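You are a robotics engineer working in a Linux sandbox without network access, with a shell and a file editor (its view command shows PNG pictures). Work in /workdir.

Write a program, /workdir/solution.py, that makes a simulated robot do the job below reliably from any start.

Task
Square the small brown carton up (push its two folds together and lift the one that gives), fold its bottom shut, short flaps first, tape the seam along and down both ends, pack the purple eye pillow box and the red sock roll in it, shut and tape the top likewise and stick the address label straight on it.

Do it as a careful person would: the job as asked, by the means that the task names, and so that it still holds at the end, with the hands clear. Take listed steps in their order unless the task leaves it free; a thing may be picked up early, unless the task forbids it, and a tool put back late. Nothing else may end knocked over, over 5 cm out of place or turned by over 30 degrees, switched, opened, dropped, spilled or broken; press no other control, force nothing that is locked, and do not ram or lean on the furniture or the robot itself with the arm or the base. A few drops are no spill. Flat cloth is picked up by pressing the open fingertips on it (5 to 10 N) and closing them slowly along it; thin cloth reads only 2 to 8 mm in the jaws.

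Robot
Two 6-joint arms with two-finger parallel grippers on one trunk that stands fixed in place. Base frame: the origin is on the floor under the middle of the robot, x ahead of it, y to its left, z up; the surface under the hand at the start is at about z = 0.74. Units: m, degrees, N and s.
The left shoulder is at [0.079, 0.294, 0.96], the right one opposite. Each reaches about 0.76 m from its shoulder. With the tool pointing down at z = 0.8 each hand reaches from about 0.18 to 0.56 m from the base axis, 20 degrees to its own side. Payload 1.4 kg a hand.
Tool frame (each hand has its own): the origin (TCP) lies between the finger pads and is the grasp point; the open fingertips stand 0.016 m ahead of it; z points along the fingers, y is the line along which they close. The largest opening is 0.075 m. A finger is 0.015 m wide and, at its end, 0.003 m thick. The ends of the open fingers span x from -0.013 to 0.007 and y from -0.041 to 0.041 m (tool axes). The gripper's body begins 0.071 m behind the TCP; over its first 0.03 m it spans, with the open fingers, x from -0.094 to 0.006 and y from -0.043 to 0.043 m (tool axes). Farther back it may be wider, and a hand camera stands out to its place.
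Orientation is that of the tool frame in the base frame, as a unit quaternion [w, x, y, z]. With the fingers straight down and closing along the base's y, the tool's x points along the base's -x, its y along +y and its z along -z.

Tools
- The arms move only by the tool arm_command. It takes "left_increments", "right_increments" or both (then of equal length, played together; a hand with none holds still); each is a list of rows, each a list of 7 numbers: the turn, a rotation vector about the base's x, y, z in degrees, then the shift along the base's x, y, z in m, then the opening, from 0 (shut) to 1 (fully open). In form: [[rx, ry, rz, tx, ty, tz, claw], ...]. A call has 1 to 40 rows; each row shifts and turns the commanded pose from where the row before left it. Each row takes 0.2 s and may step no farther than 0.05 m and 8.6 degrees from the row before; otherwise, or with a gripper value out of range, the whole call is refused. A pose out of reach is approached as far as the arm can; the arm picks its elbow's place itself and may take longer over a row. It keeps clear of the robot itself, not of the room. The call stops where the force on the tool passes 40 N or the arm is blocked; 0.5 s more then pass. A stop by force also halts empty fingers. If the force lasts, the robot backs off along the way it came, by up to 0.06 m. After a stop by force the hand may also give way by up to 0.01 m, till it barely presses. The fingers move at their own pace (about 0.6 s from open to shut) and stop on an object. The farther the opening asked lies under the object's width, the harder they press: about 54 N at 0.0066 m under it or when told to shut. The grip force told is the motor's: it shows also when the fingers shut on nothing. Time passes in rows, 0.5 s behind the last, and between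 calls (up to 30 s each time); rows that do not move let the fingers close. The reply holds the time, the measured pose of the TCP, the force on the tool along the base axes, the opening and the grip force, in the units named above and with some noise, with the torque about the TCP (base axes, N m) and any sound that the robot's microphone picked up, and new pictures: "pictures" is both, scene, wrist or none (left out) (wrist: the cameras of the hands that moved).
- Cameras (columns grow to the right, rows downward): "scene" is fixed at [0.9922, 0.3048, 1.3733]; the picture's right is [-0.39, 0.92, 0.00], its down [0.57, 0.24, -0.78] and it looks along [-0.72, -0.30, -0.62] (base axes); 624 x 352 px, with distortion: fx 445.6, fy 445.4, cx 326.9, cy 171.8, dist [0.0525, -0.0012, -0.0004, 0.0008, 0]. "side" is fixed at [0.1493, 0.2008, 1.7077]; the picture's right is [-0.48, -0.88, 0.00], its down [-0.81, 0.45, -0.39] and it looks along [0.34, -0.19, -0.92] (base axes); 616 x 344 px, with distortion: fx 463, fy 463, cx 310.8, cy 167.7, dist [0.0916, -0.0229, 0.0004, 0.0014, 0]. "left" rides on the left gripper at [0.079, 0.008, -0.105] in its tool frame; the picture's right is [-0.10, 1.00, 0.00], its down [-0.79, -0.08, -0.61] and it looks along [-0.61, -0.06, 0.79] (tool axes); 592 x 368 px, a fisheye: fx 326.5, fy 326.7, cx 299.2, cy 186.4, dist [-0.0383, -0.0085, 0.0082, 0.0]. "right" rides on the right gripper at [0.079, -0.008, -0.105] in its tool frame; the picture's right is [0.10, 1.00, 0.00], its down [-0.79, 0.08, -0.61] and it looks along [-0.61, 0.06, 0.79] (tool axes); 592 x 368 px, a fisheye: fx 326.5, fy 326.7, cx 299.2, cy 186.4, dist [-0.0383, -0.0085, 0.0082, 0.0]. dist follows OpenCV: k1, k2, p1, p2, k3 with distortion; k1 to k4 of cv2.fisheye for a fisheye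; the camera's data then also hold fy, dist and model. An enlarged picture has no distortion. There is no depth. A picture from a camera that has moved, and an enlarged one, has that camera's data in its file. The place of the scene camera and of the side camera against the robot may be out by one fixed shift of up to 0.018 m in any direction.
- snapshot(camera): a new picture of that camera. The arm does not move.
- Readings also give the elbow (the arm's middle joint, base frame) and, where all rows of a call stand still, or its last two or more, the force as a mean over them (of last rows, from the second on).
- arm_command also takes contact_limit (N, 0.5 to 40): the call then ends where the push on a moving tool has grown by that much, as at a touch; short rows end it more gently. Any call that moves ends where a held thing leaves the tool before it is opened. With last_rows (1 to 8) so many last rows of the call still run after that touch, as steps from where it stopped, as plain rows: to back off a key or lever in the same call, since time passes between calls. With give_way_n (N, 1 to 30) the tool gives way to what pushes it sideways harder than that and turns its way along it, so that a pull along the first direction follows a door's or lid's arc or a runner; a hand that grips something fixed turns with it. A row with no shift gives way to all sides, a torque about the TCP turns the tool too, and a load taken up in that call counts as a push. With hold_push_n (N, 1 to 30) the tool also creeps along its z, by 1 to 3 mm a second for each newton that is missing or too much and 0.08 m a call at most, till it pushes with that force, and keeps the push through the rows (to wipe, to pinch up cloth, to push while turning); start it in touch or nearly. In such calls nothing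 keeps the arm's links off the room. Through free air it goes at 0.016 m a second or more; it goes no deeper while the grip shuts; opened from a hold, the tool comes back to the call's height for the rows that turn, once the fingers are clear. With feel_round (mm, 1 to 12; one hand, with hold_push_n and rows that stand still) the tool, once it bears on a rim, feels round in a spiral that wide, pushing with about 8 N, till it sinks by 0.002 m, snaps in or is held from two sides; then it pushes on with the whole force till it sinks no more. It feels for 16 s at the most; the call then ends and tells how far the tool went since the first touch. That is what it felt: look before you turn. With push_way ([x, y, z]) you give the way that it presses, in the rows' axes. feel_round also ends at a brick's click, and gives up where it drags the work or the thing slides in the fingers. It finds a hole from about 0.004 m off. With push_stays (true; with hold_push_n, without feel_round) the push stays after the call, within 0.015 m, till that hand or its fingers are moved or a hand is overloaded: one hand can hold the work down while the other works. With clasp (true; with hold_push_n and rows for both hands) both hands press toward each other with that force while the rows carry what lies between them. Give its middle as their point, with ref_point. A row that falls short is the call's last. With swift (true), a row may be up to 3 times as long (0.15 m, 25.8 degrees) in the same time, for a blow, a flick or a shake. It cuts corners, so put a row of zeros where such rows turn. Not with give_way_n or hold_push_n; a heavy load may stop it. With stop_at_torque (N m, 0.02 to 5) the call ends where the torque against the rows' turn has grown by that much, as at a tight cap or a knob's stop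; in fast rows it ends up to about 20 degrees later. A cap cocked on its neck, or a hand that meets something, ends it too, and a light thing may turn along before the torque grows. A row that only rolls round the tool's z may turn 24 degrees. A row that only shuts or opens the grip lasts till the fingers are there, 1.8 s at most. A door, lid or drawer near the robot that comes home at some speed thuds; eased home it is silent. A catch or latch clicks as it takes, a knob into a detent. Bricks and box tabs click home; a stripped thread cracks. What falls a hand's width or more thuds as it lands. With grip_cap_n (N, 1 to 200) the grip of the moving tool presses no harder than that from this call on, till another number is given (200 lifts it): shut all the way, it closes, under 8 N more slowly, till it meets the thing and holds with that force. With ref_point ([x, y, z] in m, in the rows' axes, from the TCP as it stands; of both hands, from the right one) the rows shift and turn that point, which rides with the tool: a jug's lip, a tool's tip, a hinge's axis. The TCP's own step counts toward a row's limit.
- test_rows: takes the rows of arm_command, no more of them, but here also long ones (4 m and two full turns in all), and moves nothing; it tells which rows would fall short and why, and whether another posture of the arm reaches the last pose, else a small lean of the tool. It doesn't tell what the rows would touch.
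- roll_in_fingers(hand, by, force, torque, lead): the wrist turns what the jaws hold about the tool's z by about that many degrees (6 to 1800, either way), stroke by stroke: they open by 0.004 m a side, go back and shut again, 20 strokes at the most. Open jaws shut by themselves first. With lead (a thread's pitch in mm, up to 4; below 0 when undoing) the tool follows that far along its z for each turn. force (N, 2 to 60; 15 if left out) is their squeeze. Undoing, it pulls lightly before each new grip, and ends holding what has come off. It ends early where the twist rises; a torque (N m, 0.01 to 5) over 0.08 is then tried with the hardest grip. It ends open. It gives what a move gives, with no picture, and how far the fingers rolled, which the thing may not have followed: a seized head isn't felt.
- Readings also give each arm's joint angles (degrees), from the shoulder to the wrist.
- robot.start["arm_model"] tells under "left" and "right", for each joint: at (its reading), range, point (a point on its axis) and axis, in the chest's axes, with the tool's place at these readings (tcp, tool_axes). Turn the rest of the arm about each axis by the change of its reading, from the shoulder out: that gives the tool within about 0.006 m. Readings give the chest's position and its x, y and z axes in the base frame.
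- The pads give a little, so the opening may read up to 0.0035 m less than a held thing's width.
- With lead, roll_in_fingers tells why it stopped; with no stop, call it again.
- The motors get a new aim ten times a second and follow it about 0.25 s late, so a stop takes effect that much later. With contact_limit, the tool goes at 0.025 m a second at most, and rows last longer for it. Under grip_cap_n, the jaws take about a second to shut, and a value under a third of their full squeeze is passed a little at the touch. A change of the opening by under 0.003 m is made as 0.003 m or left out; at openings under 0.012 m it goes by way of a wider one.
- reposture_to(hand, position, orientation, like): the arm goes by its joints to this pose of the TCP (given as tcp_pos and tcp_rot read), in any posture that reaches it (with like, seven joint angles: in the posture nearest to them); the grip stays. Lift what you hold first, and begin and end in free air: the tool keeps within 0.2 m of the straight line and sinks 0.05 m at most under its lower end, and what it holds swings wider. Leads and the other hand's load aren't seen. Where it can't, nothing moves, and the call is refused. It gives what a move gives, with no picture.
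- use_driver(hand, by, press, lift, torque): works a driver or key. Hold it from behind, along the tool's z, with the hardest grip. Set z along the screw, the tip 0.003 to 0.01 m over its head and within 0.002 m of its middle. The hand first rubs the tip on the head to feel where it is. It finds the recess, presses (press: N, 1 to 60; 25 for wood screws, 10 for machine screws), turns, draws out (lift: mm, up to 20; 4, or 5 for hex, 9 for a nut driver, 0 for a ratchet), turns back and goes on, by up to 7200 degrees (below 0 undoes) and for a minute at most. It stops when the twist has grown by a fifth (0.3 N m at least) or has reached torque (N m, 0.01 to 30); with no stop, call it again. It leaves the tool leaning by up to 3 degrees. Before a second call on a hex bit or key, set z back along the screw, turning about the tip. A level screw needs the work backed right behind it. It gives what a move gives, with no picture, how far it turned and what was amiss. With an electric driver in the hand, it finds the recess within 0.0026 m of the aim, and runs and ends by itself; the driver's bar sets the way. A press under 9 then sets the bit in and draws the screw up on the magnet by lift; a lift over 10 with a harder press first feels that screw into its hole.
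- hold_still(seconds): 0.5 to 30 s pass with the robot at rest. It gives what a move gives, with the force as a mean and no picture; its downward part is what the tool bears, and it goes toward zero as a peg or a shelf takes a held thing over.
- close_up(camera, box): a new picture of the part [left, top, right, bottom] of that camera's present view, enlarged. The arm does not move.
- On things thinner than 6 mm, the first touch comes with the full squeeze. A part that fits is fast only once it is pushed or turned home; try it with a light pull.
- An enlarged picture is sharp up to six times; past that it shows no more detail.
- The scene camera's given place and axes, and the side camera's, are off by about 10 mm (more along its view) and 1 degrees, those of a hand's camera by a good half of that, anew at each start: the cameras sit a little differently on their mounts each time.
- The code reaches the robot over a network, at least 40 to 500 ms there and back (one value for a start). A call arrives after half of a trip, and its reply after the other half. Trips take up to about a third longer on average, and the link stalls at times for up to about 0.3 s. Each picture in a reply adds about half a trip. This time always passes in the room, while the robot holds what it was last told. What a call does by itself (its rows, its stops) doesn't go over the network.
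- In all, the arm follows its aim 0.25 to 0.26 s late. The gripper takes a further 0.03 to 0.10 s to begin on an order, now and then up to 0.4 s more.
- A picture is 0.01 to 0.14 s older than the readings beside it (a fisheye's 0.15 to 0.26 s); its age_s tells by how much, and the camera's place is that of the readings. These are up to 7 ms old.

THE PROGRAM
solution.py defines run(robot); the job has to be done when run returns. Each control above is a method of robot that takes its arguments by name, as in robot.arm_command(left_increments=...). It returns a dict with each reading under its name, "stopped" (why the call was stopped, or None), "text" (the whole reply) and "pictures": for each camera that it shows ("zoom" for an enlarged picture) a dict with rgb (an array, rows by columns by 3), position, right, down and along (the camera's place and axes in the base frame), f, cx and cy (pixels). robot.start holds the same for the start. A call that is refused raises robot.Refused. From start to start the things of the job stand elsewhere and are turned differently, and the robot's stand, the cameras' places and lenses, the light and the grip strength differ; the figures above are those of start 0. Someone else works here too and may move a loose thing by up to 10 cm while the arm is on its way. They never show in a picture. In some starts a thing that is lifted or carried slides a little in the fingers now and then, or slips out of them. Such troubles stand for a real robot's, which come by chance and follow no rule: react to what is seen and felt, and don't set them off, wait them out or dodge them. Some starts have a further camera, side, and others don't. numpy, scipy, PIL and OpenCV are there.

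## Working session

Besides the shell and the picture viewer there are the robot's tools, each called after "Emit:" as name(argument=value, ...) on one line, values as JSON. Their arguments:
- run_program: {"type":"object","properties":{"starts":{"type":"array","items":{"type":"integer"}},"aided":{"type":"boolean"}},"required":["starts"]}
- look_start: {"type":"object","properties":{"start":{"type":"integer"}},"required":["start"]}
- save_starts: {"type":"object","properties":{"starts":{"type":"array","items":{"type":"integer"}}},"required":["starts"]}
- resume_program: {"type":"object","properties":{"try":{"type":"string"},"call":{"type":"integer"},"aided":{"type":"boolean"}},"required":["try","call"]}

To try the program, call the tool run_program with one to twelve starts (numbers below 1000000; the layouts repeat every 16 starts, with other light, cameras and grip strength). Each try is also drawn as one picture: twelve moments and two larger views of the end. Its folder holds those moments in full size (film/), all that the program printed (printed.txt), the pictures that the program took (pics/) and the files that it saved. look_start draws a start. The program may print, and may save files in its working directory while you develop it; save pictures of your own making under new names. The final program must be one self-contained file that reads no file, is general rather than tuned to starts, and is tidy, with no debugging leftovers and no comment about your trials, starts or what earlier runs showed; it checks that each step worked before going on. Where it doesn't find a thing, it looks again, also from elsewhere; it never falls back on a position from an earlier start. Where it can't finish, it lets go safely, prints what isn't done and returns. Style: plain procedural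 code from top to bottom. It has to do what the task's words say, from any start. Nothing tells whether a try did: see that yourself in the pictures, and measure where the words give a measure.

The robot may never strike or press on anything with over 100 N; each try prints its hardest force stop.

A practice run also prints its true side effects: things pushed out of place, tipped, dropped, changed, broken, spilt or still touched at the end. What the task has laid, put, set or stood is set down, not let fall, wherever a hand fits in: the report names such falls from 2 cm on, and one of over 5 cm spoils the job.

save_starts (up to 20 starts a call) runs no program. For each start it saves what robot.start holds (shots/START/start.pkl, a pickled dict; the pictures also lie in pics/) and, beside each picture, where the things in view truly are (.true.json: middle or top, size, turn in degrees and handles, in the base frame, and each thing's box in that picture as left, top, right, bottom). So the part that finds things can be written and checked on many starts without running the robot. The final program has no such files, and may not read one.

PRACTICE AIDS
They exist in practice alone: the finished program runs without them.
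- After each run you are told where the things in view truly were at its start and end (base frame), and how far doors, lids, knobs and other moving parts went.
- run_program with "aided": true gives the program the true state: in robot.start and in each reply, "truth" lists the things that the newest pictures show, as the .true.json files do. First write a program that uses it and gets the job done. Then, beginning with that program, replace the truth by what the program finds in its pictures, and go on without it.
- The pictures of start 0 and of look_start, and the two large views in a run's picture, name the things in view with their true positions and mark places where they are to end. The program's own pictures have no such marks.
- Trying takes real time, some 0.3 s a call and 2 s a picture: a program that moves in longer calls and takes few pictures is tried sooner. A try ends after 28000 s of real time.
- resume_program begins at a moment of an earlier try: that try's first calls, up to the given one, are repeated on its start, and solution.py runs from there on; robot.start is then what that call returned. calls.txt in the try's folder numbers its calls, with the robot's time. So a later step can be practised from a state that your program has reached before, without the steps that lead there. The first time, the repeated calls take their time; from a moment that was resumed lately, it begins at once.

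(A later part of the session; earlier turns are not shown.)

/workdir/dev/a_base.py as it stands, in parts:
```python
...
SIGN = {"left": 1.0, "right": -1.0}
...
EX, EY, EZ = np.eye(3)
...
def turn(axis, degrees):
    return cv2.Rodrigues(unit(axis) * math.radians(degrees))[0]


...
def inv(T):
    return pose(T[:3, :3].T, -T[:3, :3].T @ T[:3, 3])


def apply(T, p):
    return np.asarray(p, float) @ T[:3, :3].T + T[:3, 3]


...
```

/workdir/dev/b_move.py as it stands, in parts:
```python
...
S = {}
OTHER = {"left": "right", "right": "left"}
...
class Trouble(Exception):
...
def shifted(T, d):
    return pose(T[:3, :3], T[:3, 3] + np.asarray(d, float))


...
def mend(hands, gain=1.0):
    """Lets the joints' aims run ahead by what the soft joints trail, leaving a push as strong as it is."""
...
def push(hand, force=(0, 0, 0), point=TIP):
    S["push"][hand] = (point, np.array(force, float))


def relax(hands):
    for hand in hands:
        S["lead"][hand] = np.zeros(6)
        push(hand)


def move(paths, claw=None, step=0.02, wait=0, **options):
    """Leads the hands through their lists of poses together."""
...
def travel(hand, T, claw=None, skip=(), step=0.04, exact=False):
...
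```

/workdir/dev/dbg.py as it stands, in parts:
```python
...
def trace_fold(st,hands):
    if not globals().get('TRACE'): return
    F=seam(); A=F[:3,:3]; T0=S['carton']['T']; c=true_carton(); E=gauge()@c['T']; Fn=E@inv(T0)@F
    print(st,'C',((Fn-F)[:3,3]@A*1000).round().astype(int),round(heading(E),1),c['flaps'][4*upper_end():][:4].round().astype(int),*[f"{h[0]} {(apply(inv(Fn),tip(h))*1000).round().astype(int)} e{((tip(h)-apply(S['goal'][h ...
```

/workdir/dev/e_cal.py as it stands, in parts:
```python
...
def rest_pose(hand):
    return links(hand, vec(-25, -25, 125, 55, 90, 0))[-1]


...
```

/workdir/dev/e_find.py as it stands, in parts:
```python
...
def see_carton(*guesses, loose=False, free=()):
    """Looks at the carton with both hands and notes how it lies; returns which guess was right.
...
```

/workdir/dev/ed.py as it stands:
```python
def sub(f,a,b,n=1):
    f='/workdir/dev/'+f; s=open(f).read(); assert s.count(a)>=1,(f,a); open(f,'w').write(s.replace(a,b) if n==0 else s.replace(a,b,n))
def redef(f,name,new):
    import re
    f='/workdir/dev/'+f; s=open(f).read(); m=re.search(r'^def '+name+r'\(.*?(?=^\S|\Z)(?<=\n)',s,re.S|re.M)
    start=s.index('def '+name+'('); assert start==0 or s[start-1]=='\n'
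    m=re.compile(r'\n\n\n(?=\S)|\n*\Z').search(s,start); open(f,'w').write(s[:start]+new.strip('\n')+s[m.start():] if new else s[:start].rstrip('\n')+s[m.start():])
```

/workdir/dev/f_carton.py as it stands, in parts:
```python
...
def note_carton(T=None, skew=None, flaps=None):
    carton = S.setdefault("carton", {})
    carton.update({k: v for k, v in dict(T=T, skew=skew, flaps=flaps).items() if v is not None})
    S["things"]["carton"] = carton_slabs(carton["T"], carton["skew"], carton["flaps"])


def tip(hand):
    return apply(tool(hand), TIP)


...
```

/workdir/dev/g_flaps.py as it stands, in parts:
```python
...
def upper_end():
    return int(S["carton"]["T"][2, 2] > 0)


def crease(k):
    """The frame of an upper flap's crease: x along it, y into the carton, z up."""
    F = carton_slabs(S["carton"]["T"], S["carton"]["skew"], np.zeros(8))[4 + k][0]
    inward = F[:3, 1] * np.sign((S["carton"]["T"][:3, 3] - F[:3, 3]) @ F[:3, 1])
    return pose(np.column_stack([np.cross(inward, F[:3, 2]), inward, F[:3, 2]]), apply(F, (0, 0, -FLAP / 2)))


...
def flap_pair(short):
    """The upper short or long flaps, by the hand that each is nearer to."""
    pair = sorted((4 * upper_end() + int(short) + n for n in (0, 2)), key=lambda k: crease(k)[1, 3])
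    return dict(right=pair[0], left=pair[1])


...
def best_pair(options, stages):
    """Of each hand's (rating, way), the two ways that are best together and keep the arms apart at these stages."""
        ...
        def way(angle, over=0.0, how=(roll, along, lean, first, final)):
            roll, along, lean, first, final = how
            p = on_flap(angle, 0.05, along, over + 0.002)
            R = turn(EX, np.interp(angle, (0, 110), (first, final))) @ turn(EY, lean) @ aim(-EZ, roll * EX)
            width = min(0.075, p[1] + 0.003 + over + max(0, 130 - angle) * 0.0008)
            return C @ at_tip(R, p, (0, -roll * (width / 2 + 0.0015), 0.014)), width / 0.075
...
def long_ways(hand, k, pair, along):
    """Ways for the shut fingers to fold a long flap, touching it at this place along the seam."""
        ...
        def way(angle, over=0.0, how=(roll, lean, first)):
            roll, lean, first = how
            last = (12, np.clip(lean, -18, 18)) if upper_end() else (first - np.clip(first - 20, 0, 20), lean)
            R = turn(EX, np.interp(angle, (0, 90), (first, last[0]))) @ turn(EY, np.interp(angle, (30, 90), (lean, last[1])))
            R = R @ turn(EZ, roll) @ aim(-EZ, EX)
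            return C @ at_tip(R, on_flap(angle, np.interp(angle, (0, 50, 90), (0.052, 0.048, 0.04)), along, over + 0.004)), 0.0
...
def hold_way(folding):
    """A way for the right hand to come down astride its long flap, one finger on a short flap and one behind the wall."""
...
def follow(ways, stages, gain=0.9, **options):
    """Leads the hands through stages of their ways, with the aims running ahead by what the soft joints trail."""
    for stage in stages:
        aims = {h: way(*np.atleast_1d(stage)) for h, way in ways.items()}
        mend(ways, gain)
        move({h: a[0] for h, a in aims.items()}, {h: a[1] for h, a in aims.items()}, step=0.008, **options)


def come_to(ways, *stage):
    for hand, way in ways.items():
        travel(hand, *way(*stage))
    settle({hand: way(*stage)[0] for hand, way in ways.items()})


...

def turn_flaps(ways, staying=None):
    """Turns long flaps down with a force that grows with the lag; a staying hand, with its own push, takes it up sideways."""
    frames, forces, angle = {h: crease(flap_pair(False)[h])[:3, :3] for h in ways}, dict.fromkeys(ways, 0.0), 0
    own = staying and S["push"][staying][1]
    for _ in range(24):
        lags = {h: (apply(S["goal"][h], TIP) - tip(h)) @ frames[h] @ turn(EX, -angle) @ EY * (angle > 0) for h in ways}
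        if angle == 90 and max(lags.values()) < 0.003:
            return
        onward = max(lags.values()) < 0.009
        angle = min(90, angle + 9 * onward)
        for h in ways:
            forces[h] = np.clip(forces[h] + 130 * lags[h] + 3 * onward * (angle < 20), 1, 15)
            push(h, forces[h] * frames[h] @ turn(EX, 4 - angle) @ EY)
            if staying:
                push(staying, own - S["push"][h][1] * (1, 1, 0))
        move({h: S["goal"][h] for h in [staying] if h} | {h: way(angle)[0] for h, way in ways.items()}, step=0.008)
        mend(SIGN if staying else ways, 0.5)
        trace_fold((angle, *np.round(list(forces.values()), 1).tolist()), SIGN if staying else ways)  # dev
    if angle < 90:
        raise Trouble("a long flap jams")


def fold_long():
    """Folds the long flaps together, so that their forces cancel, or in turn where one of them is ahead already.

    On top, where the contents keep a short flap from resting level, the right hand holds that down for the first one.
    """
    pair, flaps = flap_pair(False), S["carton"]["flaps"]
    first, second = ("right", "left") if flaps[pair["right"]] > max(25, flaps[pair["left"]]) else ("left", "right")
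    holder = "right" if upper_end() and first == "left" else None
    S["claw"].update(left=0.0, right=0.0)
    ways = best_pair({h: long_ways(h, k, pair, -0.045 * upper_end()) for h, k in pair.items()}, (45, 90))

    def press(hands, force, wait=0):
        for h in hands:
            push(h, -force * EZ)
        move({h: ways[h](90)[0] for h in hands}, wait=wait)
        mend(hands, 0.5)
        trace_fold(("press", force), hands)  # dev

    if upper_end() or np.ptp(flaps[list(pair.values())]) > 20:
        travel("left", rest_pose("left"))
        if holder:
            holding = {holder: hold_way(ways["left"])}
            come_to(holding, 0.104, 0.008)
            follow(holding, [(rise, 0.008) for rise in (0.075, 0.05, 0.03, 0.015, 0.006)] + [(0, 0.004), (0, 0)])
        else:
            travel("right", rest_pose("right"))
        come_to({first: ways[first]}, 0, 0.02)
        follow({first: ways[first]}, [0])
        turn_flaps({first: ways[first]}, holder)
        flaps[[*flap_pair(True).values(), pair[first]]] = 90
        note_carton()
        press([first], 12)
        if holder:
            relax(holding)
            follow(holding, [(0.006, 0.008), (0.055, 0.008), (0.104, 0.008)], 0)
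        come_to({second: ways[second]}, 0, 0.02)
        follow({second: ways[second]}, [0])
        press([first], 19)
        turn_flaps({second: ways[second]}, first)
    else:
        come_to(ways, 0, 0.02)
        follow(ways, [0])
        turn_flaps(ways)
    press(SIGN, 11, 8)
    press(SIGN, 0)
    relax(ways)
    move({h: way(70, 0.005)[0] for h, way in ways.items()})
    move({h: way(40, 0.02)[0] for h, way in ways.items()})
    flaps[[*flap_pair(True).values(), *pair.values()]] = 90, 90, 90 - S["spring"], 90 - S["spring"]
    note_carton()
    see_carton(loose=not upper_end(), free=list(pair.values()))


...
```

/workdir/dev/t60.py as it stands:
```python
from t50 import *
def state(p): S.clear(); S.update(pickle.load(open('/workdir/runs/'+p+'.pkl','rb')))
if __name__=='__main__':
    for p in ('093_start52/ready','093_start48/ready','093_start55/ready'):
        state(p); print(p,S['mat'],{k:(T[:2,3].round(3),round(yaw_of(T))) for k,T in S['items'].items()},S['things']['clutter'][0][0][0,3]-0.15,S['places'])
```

```bash
cd /workdir && cat dev/b_move.py && cat dev/dbg.py && cat dev/x50.py
```

```text
# ---------------------------------------------------------------- motion
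# Poses are true ones in the base frame; S["errors"] turns them into what each arm reads.

S = {}
OTHER = {"left": "right", "right": "left"}
TIP = vec(0, 0, 0.013)
STIFFNESS = vec(80, 80, 80, 10, 10, 10)
STICK = vec(0.2, 0.47, 0.38, 0.45, 0.35, 0.35)
MOST_LEAD = vec(6, 6, 6, 14, 14, 10)
TRUNK = [(pose(np.eye(3), (0.02, 0, 0.845)), vec(0.14, 0.42, 0.03)), (pose(np.eye(3), (-0.02, 0, 1.1)), vec(0.04, 0.04, 0.4))]


class Trouble(Exception):
    pass


def begin(robot):
    S.clear()
    S.update(robot=robot, reply=robot.start, claw={h: 1.0 for h in SIGN}, load={h: None for h in SIGN}, held={h: None for h in SIGN},
             errors={h: np.zeros(18) for h in SIGN}, things={}, items={}, heard=[], brown={}, goal={}, told={}, lead={}, drag={}, push={},
             weight={h: (TIP, np.zeros(3)) for h in SIGN})
    take_stock(SIGN)


def stand(hand, errors):
    shoulder = pose(np.eye(3), (0.06, 0.3 * SIGN[hand], 0.96))
    return shoulder @ pose(rot(np.radians(errors[6:9])), errors[9:12] / 1000) @ inv(shoulder)


def true_links(hand, q, errors=None):
    errors = S["errors"][hand] if errors is None else errors
    return stand(hand, errors) @ np.array(links(hand, q + errors[:6]))


def joints(hand, T):
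    """The joint readings at which the tool truly is at T, and their margin to the limits."""
    errors = S["errors"][hand]
    q = joints_for(hand, inv(stand(hand, errors)) @ T)
    return q[0] - errors[:6], min(q[1] + 8, np.min(q[0] - errors[:6] - LOW), np.min(HIGH - q[0] + errors[:6]))


def tool(hand):
    return true_links(hand, joints_for(hand, read_pose(S["reply"], hand))[0])[-1]


def at_tip(R, p, point=TIP):
    return pose(R, np.asarray(p, float) - R @ point)


def shifted(T, d):
    return pose(T[:3, :3], T[:3, 3] + np.asarray(d, float))


def backed(T, d):
    return shifted(T, -d * T[:3, 2])


def raised(hand, T, rise):
    """The pose with the fingertips higher by rise, pitched as little as the arm's reach asks."""
    across = np.cross(EZ, T[:3, 3] - (0.06, 0.3 * SIGN[hand], 0))
    ways = [at_tip(turn(across, pitch) @ T[:3, :3], apply(T, TIP) + rise * EZ) for pitch in (0, -3, 3, -6, 6, -10, 10, -15, 15)]
    return max(ways, key=lambda W: min(joints(hand, W)[1], 6))


def between(A, B, t):
    R = rot(unrot(B[:3, :3] @ A[:3, :3].T) * t) @ A[:3, :3]
    return pose(R, A[:3, 3] + t * (B[:3, 3] - A[:3, 3]))


def gap(A, B):
    return np.linalg.norm(B[:3, 3] - A[:3, 3]), math.degrees(np.linalg.norm(unrot(B[:3, :3] @ A[:3, :3].T)))


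def levers(hand, q, point):
    """For each joint, the degrees that it gives to a force at a point of the tool and to a torque."""
    frames = np.array(links(hand, q))
    axes = frames[range(6), :3, (2, 1, 1, 1, 2, 0)] * vec(-SIGN[hand], 1, 1, 1, SIGN[hand], -SIGN[hand])[:, None]
    return np.degrees(np.c_[np.cross(axes, apply(frames[6], point) - frames[:6, :3, 3]), axes] / STIFFNESS[:, None])


def strain(hand, q):
    """How far the joints' aims must run ahead for the hand to bear its load and give its push."""
    return sum((levers(hand, q, point)[:, :3] @ force for point, force in (S["weight"][hand], S["push"][hand]) if force.any()), np.zeros(6))


def mend(hands, gain=1.0):
    """Lets the joints' aims run ahead by what the soft joints trail, leaving a push as strong as it is."""
    for h in hands:
        (point, force), goal, now = S["push"][h], S["goal"][h], tool(h)
        way = force / max(np.linalg.norm(force), 1e-9)
        trail = joints(h, shifted(goal, way * ((apply(now, point) - apply(goal, point)) @ way)))[0] - joints(h, now)[0]
        S["lead"][h] = np.clip(S["lead"][h] + gain * trail, -MOST_LEAD, MOST_LEAD)


def push(hand, force=(0, 0, 0), point=TIP):
    S["push"][hand] = (point, np.array(force, float))


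def relax(hands):
    for hand in hands:
        S["lead"][hand] = np.zeros(6)
        push(hand)


def move(paths, claw=None, step=0.02, wait=0, **options):
    """Leads the hands through their lists of poses together."""
    paths = {h: (list(p) if isinstance(p, list) else [p]) for h, p in paths.items()}
    for h, c in (claw or {}).items():
        S["claw"][h] = float(np.clip(c, 0, 1))
        paths.setdefault(h, [S["goal"][h]])
    track = {h: [S["goal"][h]] for h in paths}
    for k in range(max(len(p) for p in paths.values())):
        legs = {h: (track[h][-1], p[min(k, len(p) - 1)]) for h, p in paths.items()}
        gaps = [gap(*leg) for leg in legs.values()]
        n = max(1, math.ceil(max(max(d / step, a / min(7.5, 300 * step)) for d, a in gaps) - 1e-6))
        for h, leg in legs.items():
            track[h] += [between(*leg, (i + 1) / n) for i in range(n)]
    told = {}
    for h, poses in track.items():
        if joints(h, poses[-1])[1] < min(-2, joints(h, poses[0])[1] - 1):
            raise Trouble(f"the {h} arm does not reach")
        angles = np.array([q + strain(h, q) for q in (joints(h, T)[0] for T in poses)]) + S["lead"][h]
        fading = np.clip(1 - np.arange(len(poses)) / min(len(poses) - 1, 4), 0, 1)
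        angles += fading[:, None] * (joints_for(h, S["told"][h])[0] - STICK * S["drag"][h] - angles[0])
        told[h] = [S["told"][h]]
        for last, q in zip(angles, angles[1:]):
            S["drag"][h] = np.clip(S["drag"][h] + (q - last) / 0.2, -1, 1)
            told[h].append(links(h, np.clip(q + STICK * S["drag"][h], LOW + 1, HIGH - 1))[-1])
    stopped = play(told, wait, options)
    if stopped:
        take_stock(paths)
        raise Trouble("a move was " + stopped[:100])
    S["goal"].update({h: poses[-1] for h, poses in track.items()})
    S["told"].update({h: poses[-1] for h, poses in told.items()})


def play(told, wait, options):
    """Sends the arms' aims as rows, going on where only the card slid off a finger; returns why it stopped, or None."""
    rows, legs = {h: [] for h in told}, []
    for k, ends in enumerate(zip(*(zip(poses, poses[1:]) for poses in told.values())), 1):
        n = math.ceil(max(max(d / 0.048, a / 8.4, 0.5) for d, a in (gap(A, B) for A, B in ends)))
        legs += [k] * n
        for h, (A, B) in zip(told, ends):
            rows[h] += [(np.r_[np.degrees(unrot(B[:3, :3] @ A[:3, :3].T)), B[:3, 3] - A[:3, 3]] / n).round(7).tolist() + [S["claw"][h]]] * n
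    rows, legs = {h: r + [[0.0] * 6 + [S["claw"][h]]] * wait for h, r in rows.items()}, legs + legs[-1:] * wait
    for k in range(0, len(legs), 40):
        S["reply"] = S["robot"].arm_command(**{h + "_increments": r[k:k + 40] for h, r in rows.items()}, **options)
        S["heard"] += re.findall(r"rip|snap|thud", S["reply"]["text"].partition("heard")[2])
        stopped = S["reply"]["stopped"]
        if stopped and ("left the tool" not in stopped or any(S["held"][h] and h + " hand" in stopped for h in told)):
            return stopped
        if stopped:
            row = re.search(r"row (\d+)", stopped)
            leg = legs[min(k + (int(row[1]) if row else 40), len(legs)) - 1]
            return play({h: [read_pose(S["reply"], h)] + poses[leg:] for h, poses in told.items()}, wait, options)
    return None


def take_stock(hands):
    relax(hands)
    S["goal"].update({h: tool(h) for h in hands})
    S["drag"].update({h: np.zeros(6) for h in hands})
    S["told"].update({h: read_pose(S["reply"], h) for h in hands})


def settle(targets, tries=3, tolerance=0.002):
    """In free air, takes out what the soft joints leave between the aim and the tool."""
    for _ in range(tries):
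        off = {h: T for h, T in targets.items() if max(gap(tool(h), T)[0] / tolerance, gap(tool(h), T)[1] / 1.5) > 1}
        if not off:
            break
        mend(off)
        move(off)


def hand_balls(width):
    """Balls (x, y, z, radius) that cover a hand, in its tool frame."""
    balls = [(-0.044, 0, -0.12, 0.036), (-0.044, 0, -0.165, 0.042), (0.088, 0, -0.12, 0.018),
             (0.055, 0, -0.124, 0.012), (0.025, 0, -0.127, 0.012), (0, 0, -0.128, 0.012)]
    for s in (-1, 1):
        y = s * width / 2
        balls += [(-0.001, y + s * 0.002, 0.009, 0.006), (-0.005, y + s * 0.003, -0.006, 0.01),
                  (-0.011, y + s * 0.005, -0.025, 0.015), (-0.008, y + s * 0.01, -0.05, 0.016),
                  (-0.036, y + s * 0.01, -0.05, 0.016)]
        balls += [(x, s * max(width / 2 + 0.012, 0.029), -0.08, 0.022) for x in (-0.008, -0.044, -0.08)]
    return np.array(balls)


def arm_balls(hand, q):
    frames = true_links(hand, q)
    balls = hand_balls(0.075 * S["claw"][hand])
    if S["load"][hand] is not None:
        balls = np.vstack([balls, S["load"][hand]])
    parts = [(frames[6], balls),
             (frames[3], np.array([(0, 0, 0, 0.042), (0.03, 0, 0.04, 0.035), (0.074, 0, 0.045, 0.038)])),
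             (frames[2], np.array([(0, 0, 0, 0.05)] + [(x, 0, 0.06, 0.04) for x in (0.02, 0.08, 0.14, 0.2)])),
             (frames[1], np.array([(0, 0, z, 0.045) for z in (0.07, 0.135, 0.2)]))]
    return np.vstack([np.column_stack([apply(T, b[:, :3]), b[:, 3]]) for T, b in parts])


def room(balls, slabs):
    """The least distance between balls and slabs."""
    T, half = np.array([s[0] for s in slabs]), np.array([s[1] for s in slabs])
    d = np.abs(np.einsum("sbi,sij->sbj", balls[None, :, :3] - T[:, None, :3, 3], T[:, :3, :3])) - half[:, None]
    return (np.linalg.norm(np.maximum(d, 0), axis=2) + np.minimum(d.max(2), 0) - balls[:, 3]).min()


def clearance(hand, q, skip=(), other=None):
    """How far an arm keeps from the table, the things on it, the robot's plate and the other arm."""
    balls = arm_balls(hand, q)
    slabs = list(TRUNK)
    slabs += [s for name, thing in S["things"].items() if name not in skip for s in thing]
    least = room(balls[:-3], slabs)
    if "table" not in skip:
        least = min(least, (balls[:, 2] - balls[:, 3]).min() - TABLE)
    if "arm" not in skip:
        other = arm_balls(OTHER[hand], joints(OTHER[hand], S["goal"][OTHER[hand]])[0]) if other is None else other
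        apart = np.linalg.norm(balls[:, None, :3] - other[None, :, :3], axis=2) - balls[:, None, 3] - other[None, :, 3]
        least = min(least, apart.min() - 0.01)
    return least


def route(hand, T, skip=(), spare=0.025):
    """Poses that lead the hand by its joints to T, clear of everything; None where there is no way."""
    a, b = joints(hand, S["goal"][hand])[0], joints(hand, T)[0]
    a, b = np.clip(a, LOW + 1.5, HIGH - 1.5), np.clip(b, LOW + 1.5, HIGH - 1.5)
    other = arm_balls(OTHER[hand], joints(OTHER[hand], S["goal"][OTHER[hand]])[0])
    weight = vec(1, 1, 0.9, 0.5, 0.4, 0.25)
    ends = [(q, clearance(hand, q, skip, other) - 0.002) for q in (a, b)]

    def free(q):
        need = min([spare] + [c + 0.0012 * np.linalg.norm((q - e) * weight) for e, c in ends])
        return clearance(hand, q, skip, other) >= need

    def line(p, q):
        n = max(1, math.ceil(np.linalg.norm((q - p) * weight) / 2.5))
        return [p + (q - p) * (k + 1) / n for k in range(n)]

    def open_line(p, q):
        points = line(p, q)
        return all(free(x) for k in (4, 2, 1, 3, 0) for x in points[k::5])

    way = [a, b]
    if not open_line(a, b):
        chance = np.random.default_rng(0)
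        trees = [[(a, None)], [(b, None)]]
        for k in range(1500):
            side = k % 2
            centre = (a, b, (a + b) / 2 - (0, 25, 10, 0, 0, 0))[chance.integers(3)]
            q = np.clip(centre + chance.normal(size=6) * chance.uniform(3, 30) / weight ** 0.7, LOW + 5, HIGH - 5)
            q[2] = max(q[2], 35)
            near = [min(t, key=lambda node: np.linalg.norm((node[0] - q) * weight)) for t in trees]
            if not free(q) or not open_line(near[side][0], q):
                continue
            trees[side].append((q, near[side]))
            if open_line(q, near[1 - side][0]):
                way = [q]
                while near[0]:
                    way, near[0] = [near[0][0]] + way, near[0][1]
                while near[1]:
                    way, near[1] = way + [near[1][0]], near[1][1]
                break
        else:
            return None
        for _ in range(25):
            i, j = sorted(chance.uniform(0, len(way) - 1, 2))
            p, q = (way[int(t)] + (way[int(t) + 1] - way[int(t)]) * (t % 1) for t in (i, j))
            if int(i) != int(j) and open_line(p, q):
                way = way[:int(i) + 1] + [p, q] + way[int(j) + 1:]
    points = [x for p, q in zip(way, way[1:]) for x in line(p, q)]
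    poses, last = [], S["goal"][hand]
    for P, following in zip(*(lambda c: (c, c[1:]))([true_links(hand, q)[-1] for q in points])):
        d, angle = gap(last, following)
        if d > 0.04 or angle > 7.4:
            poses.append(P)
            last = P
    return poses + [T]


def travel(hand, T, claw=None, skip=(), step=0.04, exact=False):
    if claw is not None:
        S["claw"][hand], claw = max(claw, S["claw"][hand]), {hand: claw}
    poses = route(hand, T, skip) or route(hand, T, skip, 0.008)
    if poses is None:
        raise Trouble(f"the {hand} arm finds no clear way")
    relax([hand])
    move({hand: poses}, claw, step)
    settle({hand: T}, *((3, 0.002) if exact else (1, 0.012)))


def reach(hand, T, claw=None, skip=()):
    """Travels to T; where things are near, by way of a pose over it from which the hand comes down slowly."""
    over = shifted(T, 0.05 * EZ)
    if clearance(hand, joints(hand, T)[0], ("carton", "arm")) < 0.05 and joints(hand, over)[1] > 4:
        travel(hand, over, claw, skip)
        move({hand: T}, step=0.012)
    else:
        travel(hand, T, claw, skip)


# ---- development helpers
import pickle, time
from PIL import Image
np.set_printoptions(precision=4, suppress=True, linewidth=200)
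def shot(name, cam, box=None):
    r = S['robot'].snapshot(camera=cam) if box is None else S['robot'].close_up(camera=cam, box=[int(b) for b in box])
    p = dict(list(r['pictures'].values())[0])
    Image.fromarray(p['rgb']).save(f'z_{name}.png')
    S['truth'] = r.get('truth')
    pickle.dump(dict(pic=p, reply={k: v for k, v in S['reply'].items() if k != 'pictures'}, truth=r.get('truth')), open(f'z_{name}.pkl', 'wb'))
    return p
def cam0(cam):
    if 'cams' not in S: S['cams'] = {}
    if cam not in S['cams']:
        S['cams'][cam] = S['robot'].start.get('pictures', {}).get(cam) or S['robot'].snapshot(camera=cam)['pictures'][cam]
    return S['cams'][cam]
def zoom(name, cam, centre, half):
    p = cam0(cam); T = camera_pose(p)
    c = project(p, T, np.array(centre, float)); h = half * p['f'] / np.linalg.norm(np.array(centre) - T[:3, 3])
    H, W = p['rgb'].shape[:2]
    return shot(name, cam, [max(0, c[0] - h), max(0, c[1] - h), min(W, c[0] + h), min(H, c[1] + h)])
def truth(name):
    for t in S.get('truth') or []:
        if t['name'].endswith(name): return t
def angles():
    out = []
    for t in S.get('truth') or []:
        n = t['name'].replace('small brown carton', 'C')
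        if 'now' in t: out.append(''.join(w[0] for w in n.split()[1:]) + '=%.0f' % t['now'])
        elif n == 'C': out.insert(0, 'C %s yaw %s tilt %s' % (t['centre'], t['yaw'], t['tilt']))
< truncated lines 333-338 >
... joints(h, M)[1], (r['stopped'] or '')[:90])
def log(*a):
    with open('log.txt', 'a') as f: f.write(' '.join(str(x) for x in a) + '\n')
print = log if not globals().get('OFFLINE') else print

def true_place():
    S['truth'] = S['robot'].start['truth']
    b = truth('back wall'); c = truth('back top flap')['centre']; a = truth('left wall')['centre']
    d = np.array(a) - b['centre']; yaw = math.degrees(math.atan2(d[1], d[0])) - 90
    m = np.array(b['centre']) + unit(d * (1, 1, 0)) * 0.075
    return vec(m[0], m[1], yaw)
def save_state(name='state'):
    pickle.dump({k: v for k, v in S.items() if k not in ('robot', 'views', 'cams')} | {'reply': {k: v for k, v in S['reply'].items() if k != 'pictures'}}, open(name + '.pkl', 'wb'))

def load_state(robot, path):
    S.clear(); S.update(pickle.load(open('/workdir/runs/' + path + '.pkl', 'rb'))); S['robot'] = Seen(robot)
    if 'left_tcp_pos' in robot.start: S['reply'] = robot.start
    S.setdefault('push', {h: (TIP, np.zeros(3)) for h in SIGN}); S.setdefault('weight', {h: (TIP, np.zeros(3)) for h in SIGN})
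    S.setdefault('heard',[]); S.setdefault('held', {h: None for h in SIGN})
    if 'drag' not in S:
        S['drag'] = {}; S['lead'] = {}; S['told'] = {}; take_stock(SIGN)
def draw_fit(v, slabs, C=None, inner=True, name=None):
    C = v['C'] if C is None else C
    im = v['pic']['rgb'].copy(); hid = v['hidden'] > 0; im[hid] = im[hid] // 4 * 3 + np.uint8([0, 0, 50])
    e = find_edges(v, C, slabs, 3, inner)
    if e:
        for f, n, o, w in zip(e['found'], e['normal'], e['offset'], e['weight']):
            u = f - n * o; cv2.circle(im, (int(round(u[0])), int(round(u[1]))), 1, (0, 255, 0) if w > 0 and abs(o) < 1.8 else (255, 0, 0), -1)
    if name: Image.fromarray(im).save(f'z_{name}.png')
    return im
def keep_view(name, hand):
    v = look(hand); Image.fromarray(v['pic']['rgb']).save(f'z_{name}.png')
    pickle.dump(dict(pic=dict(v['pic']), C=v['C'], T=v['T'], q=v['q'], hand=hand), open(f'z_{name}.pkl', 'wb')); return v
def keep_zoom(name, hand, centre, half, aspect=0.65):
    p = cam0(hand); C = tool(hand) @ mount(hand, S['errors'][hand]); c = project(p, C, np.array(centre, float)); h = half * p['f'] / np.linalg.norm(centre - C[:3, 3])
    box = [int(x) for x in (max(0, c[0] - h), max(0, c[1] - h * aspect), min(591, c[0] + h), min(367, c[1] + h * aspect))]
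    z = dict(list(S['robot'].close_up(camera=hand, box=box)['pictures'].values())[0]); Image.fromarray(z['rgb']).save(f'z_{name}.png')
    N = tool(hand) ; told = read_pose(S['reply'], hand) @ mount(hand, np.zeros(18))
    pickle.dump(dict(pic=z, C=C @ inv(told) @ camera_pose(z), T=N, hand=hand), open(f'z_{name}.pkl', 'wb'))
ROLLER_=vec(0.141,-0.0495,0)
NAMES=['front','left','back','right']
def true_carton(tr=None, quiet=True):
    """(T, skew, flaps) from the truth of the scene and side cameras."""
    if tr is None:
        tr = []
        for cam in ('scene', 'side'):
            try: tr += S['robot'].snapshot(camera=cam).get('truth') or []
            except Exception: pass
        S['truth'] = list({t['name']: t for t in tr}.values())
    d = {t['name'].replace('small brown carton ', ''): t for t in tr}
    old = S.get('carton') or dict(T=np.eye(4), skew=90, flaps=np.zeros(8))
    skew = d['left wall']['now'] if 'left wall' in d else 180 - d['back wall']['now'] if 'back wall' in d else old['skew']
    flaps = np.array(old['flaps'], float); A, B = [], []
    names = [f'{n} {e} flap' for e in ('bottom', 'top') for n in NAMES]
    for k, n in enumerate(names):
        if n in d: flaps[k] = d[n]['now']
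    sl = carton_slabs(np.eye(4), skew, flaps)
    for k, n in enumerate(names):
        if n in d:
            T, h = sl[4 + k]; A += [apply(T, (0, 0, -h[2])), T[:3, 3]]; B += [d[n]['pivot'], d[n]['centre']]
    for k, n in ((0, 'small brown carton'), (1, 'left wall'), (2, 'back wall'), (3, 'right wall')):
        if n in d: A.append(sl[k][0][:3, 3]); B.append(d[n]['centre'])
    A, B = np.array(A), np.array(B); u, _, v = np.linalg.svd((B - B.mean(0)).T @ (A - A.mean(0)))
    R = u @ np.diag([1, 1, np.linalg.det(u @ v)]) @ v; T = pose(R, B.mean(0) - R @ A.mean(0))
    if not quiet: print('fit', np.abs(apply(T, A) - B).max().round(4), len(A))
    return dict(T=T, skew=skew, flaps=flaps)
def tell(tag):
    c = true_carton(); T = c['T']
    print(tag, 't', S['reply']['time'], 'at', T[:3, 3].round(3), 'x', T[:3, 0].round(2), 'z', T[:3, 2].round(2), 'skew', round(c['skew'], 1), c['flaps'].round(0)); return c
def true_things():
    for t in S['truth']:
        for key, name in (('tape gun', 'gun'), ('sock roll', 'sock'), ('pillow box', 'box'), ('feeder', 'feeder')):
            if t['name'].endswith(key):
                S['things'][name] = [(pose(turn(EZ, t['yaw']), t['centre']), np.array(t['size']) / 2)]
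        if t['name'].endswith('address label') and t['centre'][2] < 0.82:
            S['things']['label'] = [(pose(turn(EZ, t['yaw']), t['centre']), vec(0.038, 0.057, 0.002))]
        if t['name'].endswith('leaflet'):
            S['things']['leaflet'] = [(pose(turn(EZ, t['yaw'] + 90) @ turn(EY, 20), vec(*t['centre']) + (-0.035, 0, 0)), vec(0.012, 0.21, 0.145))]
class Spy:
    def __init__(s, robot): s.r = robot; s.start = robot.start; s.Refused = getattr(robot, 'Refused', None); s.n = 0
    def __getattr__(s, k):
        f = getattr(s.r, k)
        def g(**a):
            out = f(**a); s.n += 1
            odd = [l for l in out['text'].split('\n') if l.strip() and not l.startswith(('time:', 'left_', 'right_', 'chest ', 'left joints', 'right joints', 'stops so far'))]
            odd = [l for l in odd if not re.match(r'heard: rip\W*$', l.strip())]
            if odd and k not in ('snapshot', 'close_up'): print('  !', s.n, out.get('time'), ' | '.join(odd)[:300])
            return out
        return g
def rel(tag):
    c=tell(tag); T=c['T']
    for h in SIGN:
        M=inv(T)@tool(h); w=S['reply'][h+'_grip_width']/2
        print('    ',h[0],(apply(M,[(0.007,-w,0.015),(0.007,w,0.015)])*1000).round(0).astype(int).tolist(),'err',((tool(h)[:3,3]-S['goal'][h][:3,3])*1000).round(0),round(gap(tool(h),S['goal'][h])[1],1),'F',S['reply'][h+'_wrist_force'])
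def know_carton():
    note_carton(**tell('see')); true_things()
def rel2(tag):
    c=true_carton(); T=c['T']; s=f"{tag} z {T[2,3]:.3f} pitch {math.degrees(math.asin(-T[2,2])):.0f} yaw {math.degrees(math.asin(-T[0,0])):.0f} roll {math.degrees(math.asin(T[2,0])):.0f} sk {c['skew']:.0f}"
    for h in SIGN:
        M=inv(T)@tool(h); w=S['reply'][h+'_grip_width']/2
        s+=f" {h[0]} {(apply(M,[(0.007,-w,0.015),(0.007,w,0.015)])*1000).round(0).astype(int).ravel()} ln{math.degrees(math.acos(abs(M[0,2]))):.0f} e{((tool(h)[:3,3]-S['goal'][h][:3,3])*1000).round(0).astype(int)} F{np.round(S['reply'][h+'_wrist_force']).astype(int)}"
    print(s); return T
def dev_leaflet(): S['things']['leaflet']=[(pose(turn(EY,20),(S['mat'][0]+0.245,S['mat'][1],0.87)),vec(0.012,0.3,0.145))]; S['things'].pop('clutter',None)
def trace(stage, aims):
    if S.get('quiet'): return
    c_=true_carton(); print(np.round(stage,3),c_['T'][:3,3].round(3),round(c_['skew']),c_['flaps'].round(0),[(S['lead'][h].round(0).astype(int).tolist(),((tool(h)[:3,3]-aims[h][0][:3,3])*1000).round(0).astype(int).tolist()) for h in aims])
    if S.get('film'): zoom(S['film'],'scene',c_['T'][:3,3]+(0,0,0.08),0.14); S['film']+=1
def trace_gun(F,H,st):
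    if S.get('quiet'): return
    G=inv(F)@tool('right')@inv(H); r=apply(G,ROLLER); T=S['carton']['T']; c=true_carton(); c['T']=gauge()@c['T']; t=truth('tape gun'); A=F[:3,:3]
    print(np.round(st,3),'roller',(r*1000).round(0),'g',round(math.degrees(math.atan2(-G[0,0],-G[2,0]))),'F',(np.array(S['reply']['right_wrist_force'])@A).round(0),'C',((c['T'][:3,3]-T[:3,3])@A*1000).round(0),c['flaps'][4*upper_end():][:4].round(0),'slip',t and ((apply(inv(F)@gauge(),t['centre'])-G[:3,3])*1000).round(0))
def true_gun():
    true_carton(); t=truth('tape gun') or dict(yaw=60,centre=(0.479,-0.463,0.769)); note_gun(pose(turn(EZ,t['yaw']),t['centre']))
def peek(h,target,eye,name=None):
    best=[]
    for roll in range(0,360,20):
        z=unit(target-eye); C=pose(turn(z,roll)@aim(z,EZ+0.01*EX)@turn(EX,-14),eye); T=C@inv(mount(h,S['errors'][h])); q,m=joints(h,T)
        if m>5: best.append((min(m/20,clearance(h,q)/0.03),roll,T))
    b=max(best); travel(h,b[2],1.0); shot(name or h,h)
def lab(tag,D):
    c=true_carton(); t=truth('address label')
    print(tag,t and ((apply(inv(D),t['centre'])*1000).round(),round((t['yaw']+90-math.degrees(math.atan2(D[1,0],D[0,0]))+180)%360-180,1),t['tilt'],t['foot_top_z']),[(apply(inv(D),apply(tool(h),(0,0,0.016)))*1000).round().tolist() for h in SIGN],'C',((c['T']-S['carton']['T'])[:3,3]*1000).round())
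def dump_views(name, views, **more):
    pickle.dump(dict(views=[dict(hand=v['hand'],pic=dict(v['pic']),widths=v['widths'],other=v['other']) for v in views],state={k: v for k, v in S.items() if k not in ('robot','views','cams','reply','snaps','fresh')},**more),open(f'v_{name}.pkl','wb'))
class Seen(Spy):
    def __getattr__(s,k):
        f=Spy.__getattr__(s,k)
        def g(**a):
            out=f(**a)
            for t in out.get('truth') or []: S.setdefault('known',{})[t['name']]=t
            if k=='snapshot': S['snaps']=S.get('snaps',[])[-1:]+[out.get('truth') or []]; S['fresh']={t['name']:t for l in S['snaps'] for t in l}
            return out
        return g

def known(name):
    for k,t in S.get('known',{}).items():
        if k.endswith(name): return t
def yaw_of(T): return math.degrees(math.atan2(T[1,0],T[0,0]))
def gauge(): return S.get('gauge',np.eye(4))
def set_gauge(a):
    if not known('back wall'): return
    b = known('back wall'); d = np.array(known('left wall')['centre']) - b['centre']; m = np.array(b['centre']) + unit(d * (1, 1, 0)) * 0.075
    S['gauge']=pose(turn(EZ,a[2]),(a[0],a[1],0))@inv(pose(turn(EZ,math.degrees(math.atan2(d[1], d[0])) - 90),(m[0],m[1],0)))
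    print('place',np.round(a,3),'gauge',(np.array(a[:2])-m[:2]).round(3),round(yaw_of(S['gauge']),1),'mat',S['mat'])
def tell_item(name):
    t=known(dict(gun='tape gun',sock='sock roll',box='pillow box',label='address label')[name]); T=S['items'][name]; s=f'{name} {T[:2,3].round(3)} {yaw_of(T):.0f} {S["why"]}'
    if t:
        E=inv(gauge()@pose(turn(EZ,t['yaw']+90*(name!='gun')),t['centre']))@T; s+=f" off {(E[:3,3]*1000).round().astype(int)} {(yaw_of(E)+90)%180-90:.1f} tilt {t['tilt']}"
    print(s)
def tell_carton(views, share, target):
    c=S['carton']; s=f"see t {S['reply']['time']:.0f} mid {middle().round(3)} hd {heading(c['T']):.1f} sk {c['skew']:.1f} sh {share:.2f} {c['flaps'][4*upper_end():][:4].astype(int)}"; true=None
    if S.get('fresh'):
        try:
            true=true_carton(list(S['fresh'].values())); E=gauge()@true['T']
            s+=f" | off {((middle()-np.mean([b[0][:3,3] for b in carton_slabs(E,true['skew'],true['flaps'])[:4]],0))*1000).round().astype(int)} {gap(c['T'],E)[1]:.1f} sk {true['skew']:.0f} {true['flaps'][4*upper_end():][:4].round().astype(int)}"
        except Exception as e: s+=' no truth'
    S['seen']=S.get('seen',0)+1; print(S['seen'],s); dump_views('c%02d'%S['seen'],views,true=true)

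import traceback
def stage(name, f):
    t=time.time(); f(); print('==',name,'t',round(S['reply']['time']),'real',round(time.time()-t),'call',S['robot'].n+S.get('n0',0)); save_state(name)
def guarded(f):
    def run(robot):
        try: f(robot)
        except Trouble as e: print('TROUBLE',e,[(x.name,x.lineno) for x in traceback.extract_tb(e.__traceback__)][2:]); save_state('trouble')
        except Exception as e: print('CRASH',repr(e),[(x.name,x.line) for x in traceback.extract_tb(e.__traceback__)][-2:])
    return run

def folds(tag):
    c=true_carton(); T=gauge()@c['T']; a=math.radians(c['skew']); lf=apply(T,(0.11,-0.075,0)); rf=apply(T,(-0.11-0.15*math.cos(a),-0.075+0.15*math.sin(a),0)); A=np.array([T[:3,0]*(1,1,0),EZ])
    print(tag,'sk',round(c['skew']),'lift',round(math.degrees(math.asin(-T[2,0]))),'lf',(lf*1000).round().astype(int)[1:],'L',(A@(tip('left')-lf)*1000).round().astype(int),'R',(A@(tip('right')-rf)*1000).round().astype(int),[(A@S['reply'][h+'_wrist_force']).round().astype(int).tolist() for h in SIGN])
def trace_pack(h,T):
    if not globals().get('TRACE'): return
    F=seam(); c=true_carton(); E=gauge()@c['T']; M=tool(h); name,K=S['held'][h]; t=truth(dict(sock='sock roll',box='pillow box')[name])
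    print('  aim',(apply(inv(F),T[:3,3])*1000).round(),'z',(F[:3,:3].T@T[:3,2]).round(2),'x',(F[:3,:3].T@T[:3,0]).round(2),'err',((M-T)[:3,3]@F[:3,:3]*1000).round(),round(gap(M,T)[1],1),'m',round(joints(h,T)[1]),'C',((E-S['carton']['T'])[:3,3]@F[:3,:3]*1000).round(),c['flaps'][4:].round(),'it',t and ((apply(gauge(),t['centre'])-(M@inv(K))[:3,3])@F[:3,:3]*1000).round())
    S['k']=S.get('k',0)+1
    if S['k']>2: zoom('d%d'%S['k'],'scene',F[:3,3]+(0,0,0.08),0.17)
def tell_shift(name,view,G,x):
    S['nh']=S.get('nh',0)+1; dump_views('h%02d%s'%(S['nh'],name),[view],G=G,item=name)
    t=[t for t in (S.get('snaps') or [[]])[-1] if t['name'].endswith(dict(gun='tape gun',sock='sock roll',box='pillow box',label='address label')[name])]
    print('   shift',S['nh'],name,(x*1000).round(),S['why'],t and (apply(inv(G)@gauge(),t[0]['centre'])*1000).round())
def tell_trouble(e):
    print('RETRY t',round(S['reply']['time']),'call',S['robot'].n+S.get('n0',0),e,[x.name for x in traceback.extract_tb(e.__traceback__)][3:])
    S['nt']=S.get('nt',0)+1; save_state('trouble%d'%S['nt']); print('== trouble%d'%S['nt'],S['robot'].n+S.get('n0',0))
    if globals().get('STOP') and S['nt']>=STOP: raise KeyError('stop')
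def trace_fold(st,hands):
    if not globals().get('TRACE'): return
    F=seam(); A=F[:3,:3]; T0=S['carton']['T']; c=true_carton(); E=gauge()@c['T']; Fn=E@inv(T0)@F
    print(st,'C',((Fn-F)[:3,3]@A*1000).round().astype(int),round(heading(E),1),c['flaps'][4*upper_end():][:4].round().astype(int),*[f"{h[0]} {(apply(inv(Fn),tip(h))*1000).round().astype(int)} e{((tip(h)-apply(S['goal'][h],TIP))@A*1000).round().astype(int)}" for h in hands])
TAGS='ready clear stood shut1 tape1 turned box sock shut2 tape2 label back'.split()
RUN=None; LAST='back'; STOP=7; FROM=None
_run,_begin=run,begin
def staged(tag,step):
    def f():
        stage(tag,step)
        if tag in ('tape1','tape2','label','sock'):
            Image.fromarray(np.hstack([v['pic']['rgb'] for v in S['views']]+([S['far']] if 'tape' in tag else []))).save(f'z_{tag}.png')
    return f
def begin(robot):
    if RUN:
        load_state(robot,RUN+'/'+STATE); S['n0']=N0; S['nt']=0; S.setdefault('home',S['items']['gun'])
        if STATE.startswith('trouble'): let_go()
    else: _begin(Seen(robot))
@guarded
def run(robot):
    first=TAGS.index(FROM) if FROM else TAGS.index(dict(long='shut1').get(STATE,STATE))+1 if RUN else 0
    STEPS[:]=[(what,staged(tag,step)) for tag,(what,step) in list(zip(TAGS,STEPS))[first:TAGS.index(LAST)+1]]
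    _run(robot)
```

```bash
cd /workdir/dev && cat ed.py && cat t71.py && cat ../r.sh && cat > /tmp/e1.py <<'EOF'
from ed import *
sub('g_flaps.py', '''            last = (12, np.clip(lean, -18, 18)) if upper_end() else (first - np.clip(first - 20, 0, 20), lean)
''', '''            last = (12, np.clip(lean, -18, 18)) if upper_end() or hand == "right" else (first - np.clip(first - 20, 0, 20), lean)
''')
redef('g_flaps.py', 'turn_flaps', '''def turn_flap(hand, way, staying=None):
    """Turns a long flap down with a force that grows with the lag; a staying hand, with its own push, takes it up sideways."""
    C, force, wanted = crease(flap_pair(False)[hand]), 1.0, 12.0
    own = staying and S["push"][staying][1]
    for _ in range(20):
        _, inward, up = apply(inv(C), tip(hand))
        angle = max(0.0, math.degrees(math.atan2(inward, up)) + 6)
        if angle > 78:
            return
        force, wanted = np.clip(force + 0.14 * (wanted - angle), 1, 14), np.clip(angle + 12, wanted, 90)
        push(hand, force * C[:3, :3] @ turn(EX, -angle - 3) @ EY)
        if staying:
            push(staying, own - S["push"][hand][1] * (1, 1, 0))
        move({h: S["goal"][h] for h in [staying] if h} | {hand: way(wanted)[0]}, step=0.008)
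        trace_fold((round(angle), round(wanted), round(force, 1)), SIGN if staying else [hand])  # dev
        mend(SIGN if staying else [hand], 0.5)
    raise Trouble("a long flap jams")
''')
redef('g_flaps.py', 'fold_long', '''def fold_long():
    """Folds the long flaps in turn, while the other hand keeps the light carton from sliding.

    At the bottom the left hand stands against its own flap for the first one, nearer to the crease. On top, where the
    contents keep a short flap from resting level, the right hand holds that down. The first flap is pressed for the second.
    """
    pair, flaps = flap_pair(False), S["carton"]["flaps"]
    first = max(pair, key=lambda h: flaps[pair[h]])
    fresh = flaps[pair[first]] < 25
    first = ("right", "left")[upper_end()] if fresh else first
    second = OTHER[first]
    S["claw"].update(left=0.0, right=0.0)
    ways = best_pair({h: long_ways(h, k, pair, -0.045 * upper_end()) for h, k in pair.items()}, (45, 90))
    holding = {"right": hold_way(ways["left"])} if upper_end() and first == "left" else None

    def press(hands, force, wait=0):
        for h in hands:
            push(h, -force * EZ)
        move({h: ways[h](90)[0] for h in hands}, wait=wait)
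        mend(hands, 0.5)
        trace_fold(("press", force), hands)  # dev

    if holding:
        travel("left", rest_pose("left"))
        come_to(holding, 0.104, 0.008)
        follow(holding, [(rise, 0.008) for rise in (0.075, 0.05, 0.03, 0.015, 0.006)] + [(0, 0.004), (0, 0)])
        come_to({first: ways[first]}, 0, 0.02)
        follow({first: ways[first]}, [0])
    else:
        come_to(ways, 0, 0.02)
        move({first: ways[first](0)[0], second: shifted(ways[second](0)[0], -0.012 * EZ)}, step=0.008)
    turn_flap(first, ways[first], second if holding or fresh else None)
    flaps[[*flap_pair(True).values(), pair[first]]] = 90
    note_carton()
    push(second)
    press([first], 12)
    if holding:
        relax(holding)
        follow(holding, [(0.006, 0.008), (0.055, 0.008), (0.104, 0.008)], 0)
        come_to({second: ways[second]}, 0, 0.02)
    else:
        move({second: ways[second](0, 0.01)[0]})
    follow({second: ways[second]}, [0])
    press([first], 19)
    turn_flap(second, ways[second], first)
    press(SIGN, 11, 8)
    press(SIGN, 0)
    relax(ways)
    move({h: way(70, 0.005)[0] for h, way in ways.items()})
    move({h: way(40, 0.02)[0] for h, way in ways.items()})
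    flaps[[*flap_pair(True).values(), *pair.values()]] = 90, 90, 90 - S["spring"], 90 - S["spring"]
    note_carton()
    see_carton(loose=not upper_end(), free=list(pair.values()))
''')
EOF
PYTHONPATH=. python3 /tmp/e1.py; cd ..
./r.sh x53 101_start65 short; for s in 69 71 78; do grep -n "== stood" runs/098_start$s/log.txt; done
```

```text
def sub(f,a,b,n=1):
    f='/workdir/dev/'+f; s=open(f).read(); assert s.count(a)>=1,(f,a); open(f,'w').write(s.replace(a,b) if n==0 else s.replace(a,b,n))
def redef(f,name,new):
    import re
    f='/workdir/dev/'+f; s=open(f).read(); m=re.search(r'^def '+name+r'\(.*?(?=^\S|\Z)(?<=\n)',s,re.S|re.M)
    start=s.index('def '+name+'('); assert start==0 or s[start-1]=='\n'
    m=re.compile(r'\n\n\n(?=\S)|\n*\Z').search(s,start); open(f,'w').write(s[:start]+new.strip('\n')+s[m.start():] if new else s[:start].rstrip('\n')+s[m.start():])
from t60 import *
import time
for p in ('098_start65/sock','098_start74/sock','098_start76/sock','098_start77/sock','098_start69/stood','098_start71/stood','098_start78/stood','098_start79/stood'):
    state(p); pair=flap_pair(False); S['claw'].update(left=0.0,right=0.0); A=seam()[:3,:3]
    try:
        ways=best_pair({h: long_ways(h, k, pair, -0.045 * upper_end()) for h, k in pair.items()}, (45, 90))
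        print(p,middle().round(3),round(heading(S['carton']['T'])),{h:w.__defaults__[1] for h,w in ways.items()})
        if upper_end(): print(hold_way(ways['left']).__defaults__)
    except Trouble as e: print(p,e)
#!/bin/bash
# r.sh xNN run state : build with RUN/N0 set from the log of that run; prints the call to resume from
cd /workdir; n=$(grep "^== $3 " runs/$2/log.txt | tail -1 | awk '{print $NF}'); ./b.sh $1; echo "RUN='$2'; N0=$n; STATE='$3'" >> solution.py; echo "resume $2 $n"
resume 101_start65 497
32:== stood t 350 real 205 call 181
26:== stood t 309 real 213 call 168
27:== stood t 298 real 197 call 170
```

Emit:
resume_program(try="101_start65", call=497, aided=true)

```text
start 65: the program ran to its end; ended at 874 s after 108 calls; force stops 0; side effects: none; picture: runs/103_start65/film.png
truly, at the start (base frame, m): small brown carton middle [0.478, -0.006, 0.742], turned -100.0 degrees; purple eye pillow box middle [0.428, 0.217, 0.758], turned 174.0 degrees; small brown carton inside top [0.434, 0.002, 0.818], turned -100.0 degrees; red sock roll middle [0.425, -0.303, 0.76], turned -84.0 degrees; address label middle [0.576, 0.331, 0.815], turned -94.0 degrees; small brown carton back bottom flap middle [0.364, -0.138, 0.751], turned to 0.0 degrees (shut 90.0, open 0.0); small brown carton left bottom flap middle [0.401, 0.043, 0.748], turned to 0.0 degrees (shut 90.0, open 0.0); small brown carton back wall middle [0.452, -0.154, 0.751], turned to 178.0 degrees (shut 90.0, open 0.0); small brown carton front bottom flap middle [0.391, 0.01, 0.742], turned to 0.0 degrees (shut 90.0, open 0.0); small brown carton left wall middle [0.484, 0.028, 0.748], turned to 2.0 degrees (shut 90.0, open 0.0); small brown carton back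 top flap middle [0.539, -0.169, 0.751], turned to 0.0 degrees (shut 90.0, open 0.0); small brown carton front top flap middle [0.566, -0.022, 0.742], turned to 0.0 degrees (shut 90.0, open 0.0); small brown carton left top flap middle [0.568, 0.013, 0.748], turned to 0.0 degrees (shut 90.0, open 0.0); label feeder middle [0.602, 0.329, 0.777], turned -94.0 degrees
truly, at the end (base frame, m): small brown carton middle [0.478, 0.078, 0.792], turned -47.0 degrees; purple eye pillow box middle [0.421, -0.018, 0.765], turned 45.0 degrees; red sock roll middle [0.472, 0.025, 0.767], turned -132.0 degrees; address label middle [0.576, 0.331, 0.815], turned -94.0 degrees; small brown carton back top flap middle [0.389, -0.014, 0.872], turned to 40.7 degrees (shut 90.0, open 0.0); small brown carton right top flap middle [0.474, -0.031, 0.84], turned to 88.4 degrees (shut 90.0, open 0.0); small brown carton back wall middle [0.37, -0.031, 0.792], turned to 92.4 degrees (shut 90.0, open 0.0); small brown carton front top flap middle [0.456, 0.057, 0.866], turned to 53.3 degrees (shut 90.0, open 0.0); small brown carton left top flap middle [0.375, 0.078, 0.84], turned to 89.2 degrees (shut 90.0, open 0.0); small brown carton left wall middle [0.347, 0.105, 0.792], turned to 87.6 degrees (shut 90.0, open 0.0); small brown carton right wall middle [0.501, -0.058, 0.792], turned to 87.6 degrees (shut 90.0, open 0.0); small brown carton right bottom flap middle [0.474, -0.031, 0.745], turned to 89.7 degrees (shut 90.0, open 0.0); small brown carton front bottom flap middle [0.45, 0.052, 0.742], turned to 90.0 degrees (shut 90.0, open 0.0)
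truly, parts that move: small brown carton back bottom flap turns from 90 (shut) to 0 (open) degrees: 0 at the start, 0 to 90.1 on the way, 90 at the end; small brown carton left bottom flap turns from 90 (shut) to 0 (open) degrees: 0 at the start, 0 to 89.8 on the way, 89.7 at the end; small brown carton back wall turns from 90 (shut) to 0 (open) degrees: 178 at the start, 92.4 to 178 on the way, 92.4 at the end; small brown carton front bottom flap turns from 90 (shut) to 0 (open) degrees: 0 at the start, 0 to 90.1 on the way, 90 at the end; small brown carton left wall turns from 90 (shut) to 0 (open) degrees: 2 at the start, 2 to 87.6 on the way, 87.6 at the end; small brown carton back top flap turns from 90 (shut) to 0 (open) degrees: 0 at the start, -1.4 to 77.2 on the way, 40.7 at the end; small brown carton front top flap turns from 90 (shut) to 0 (open) degrees: 0 at the start, 0 to 90.3 on the way, 53.3 at the end; small brown carton left top flap turns from 90 (shut) to 0 (open) degrees: 0 at the start, 0 to 90.2 on the way, 89.2 at the end
```

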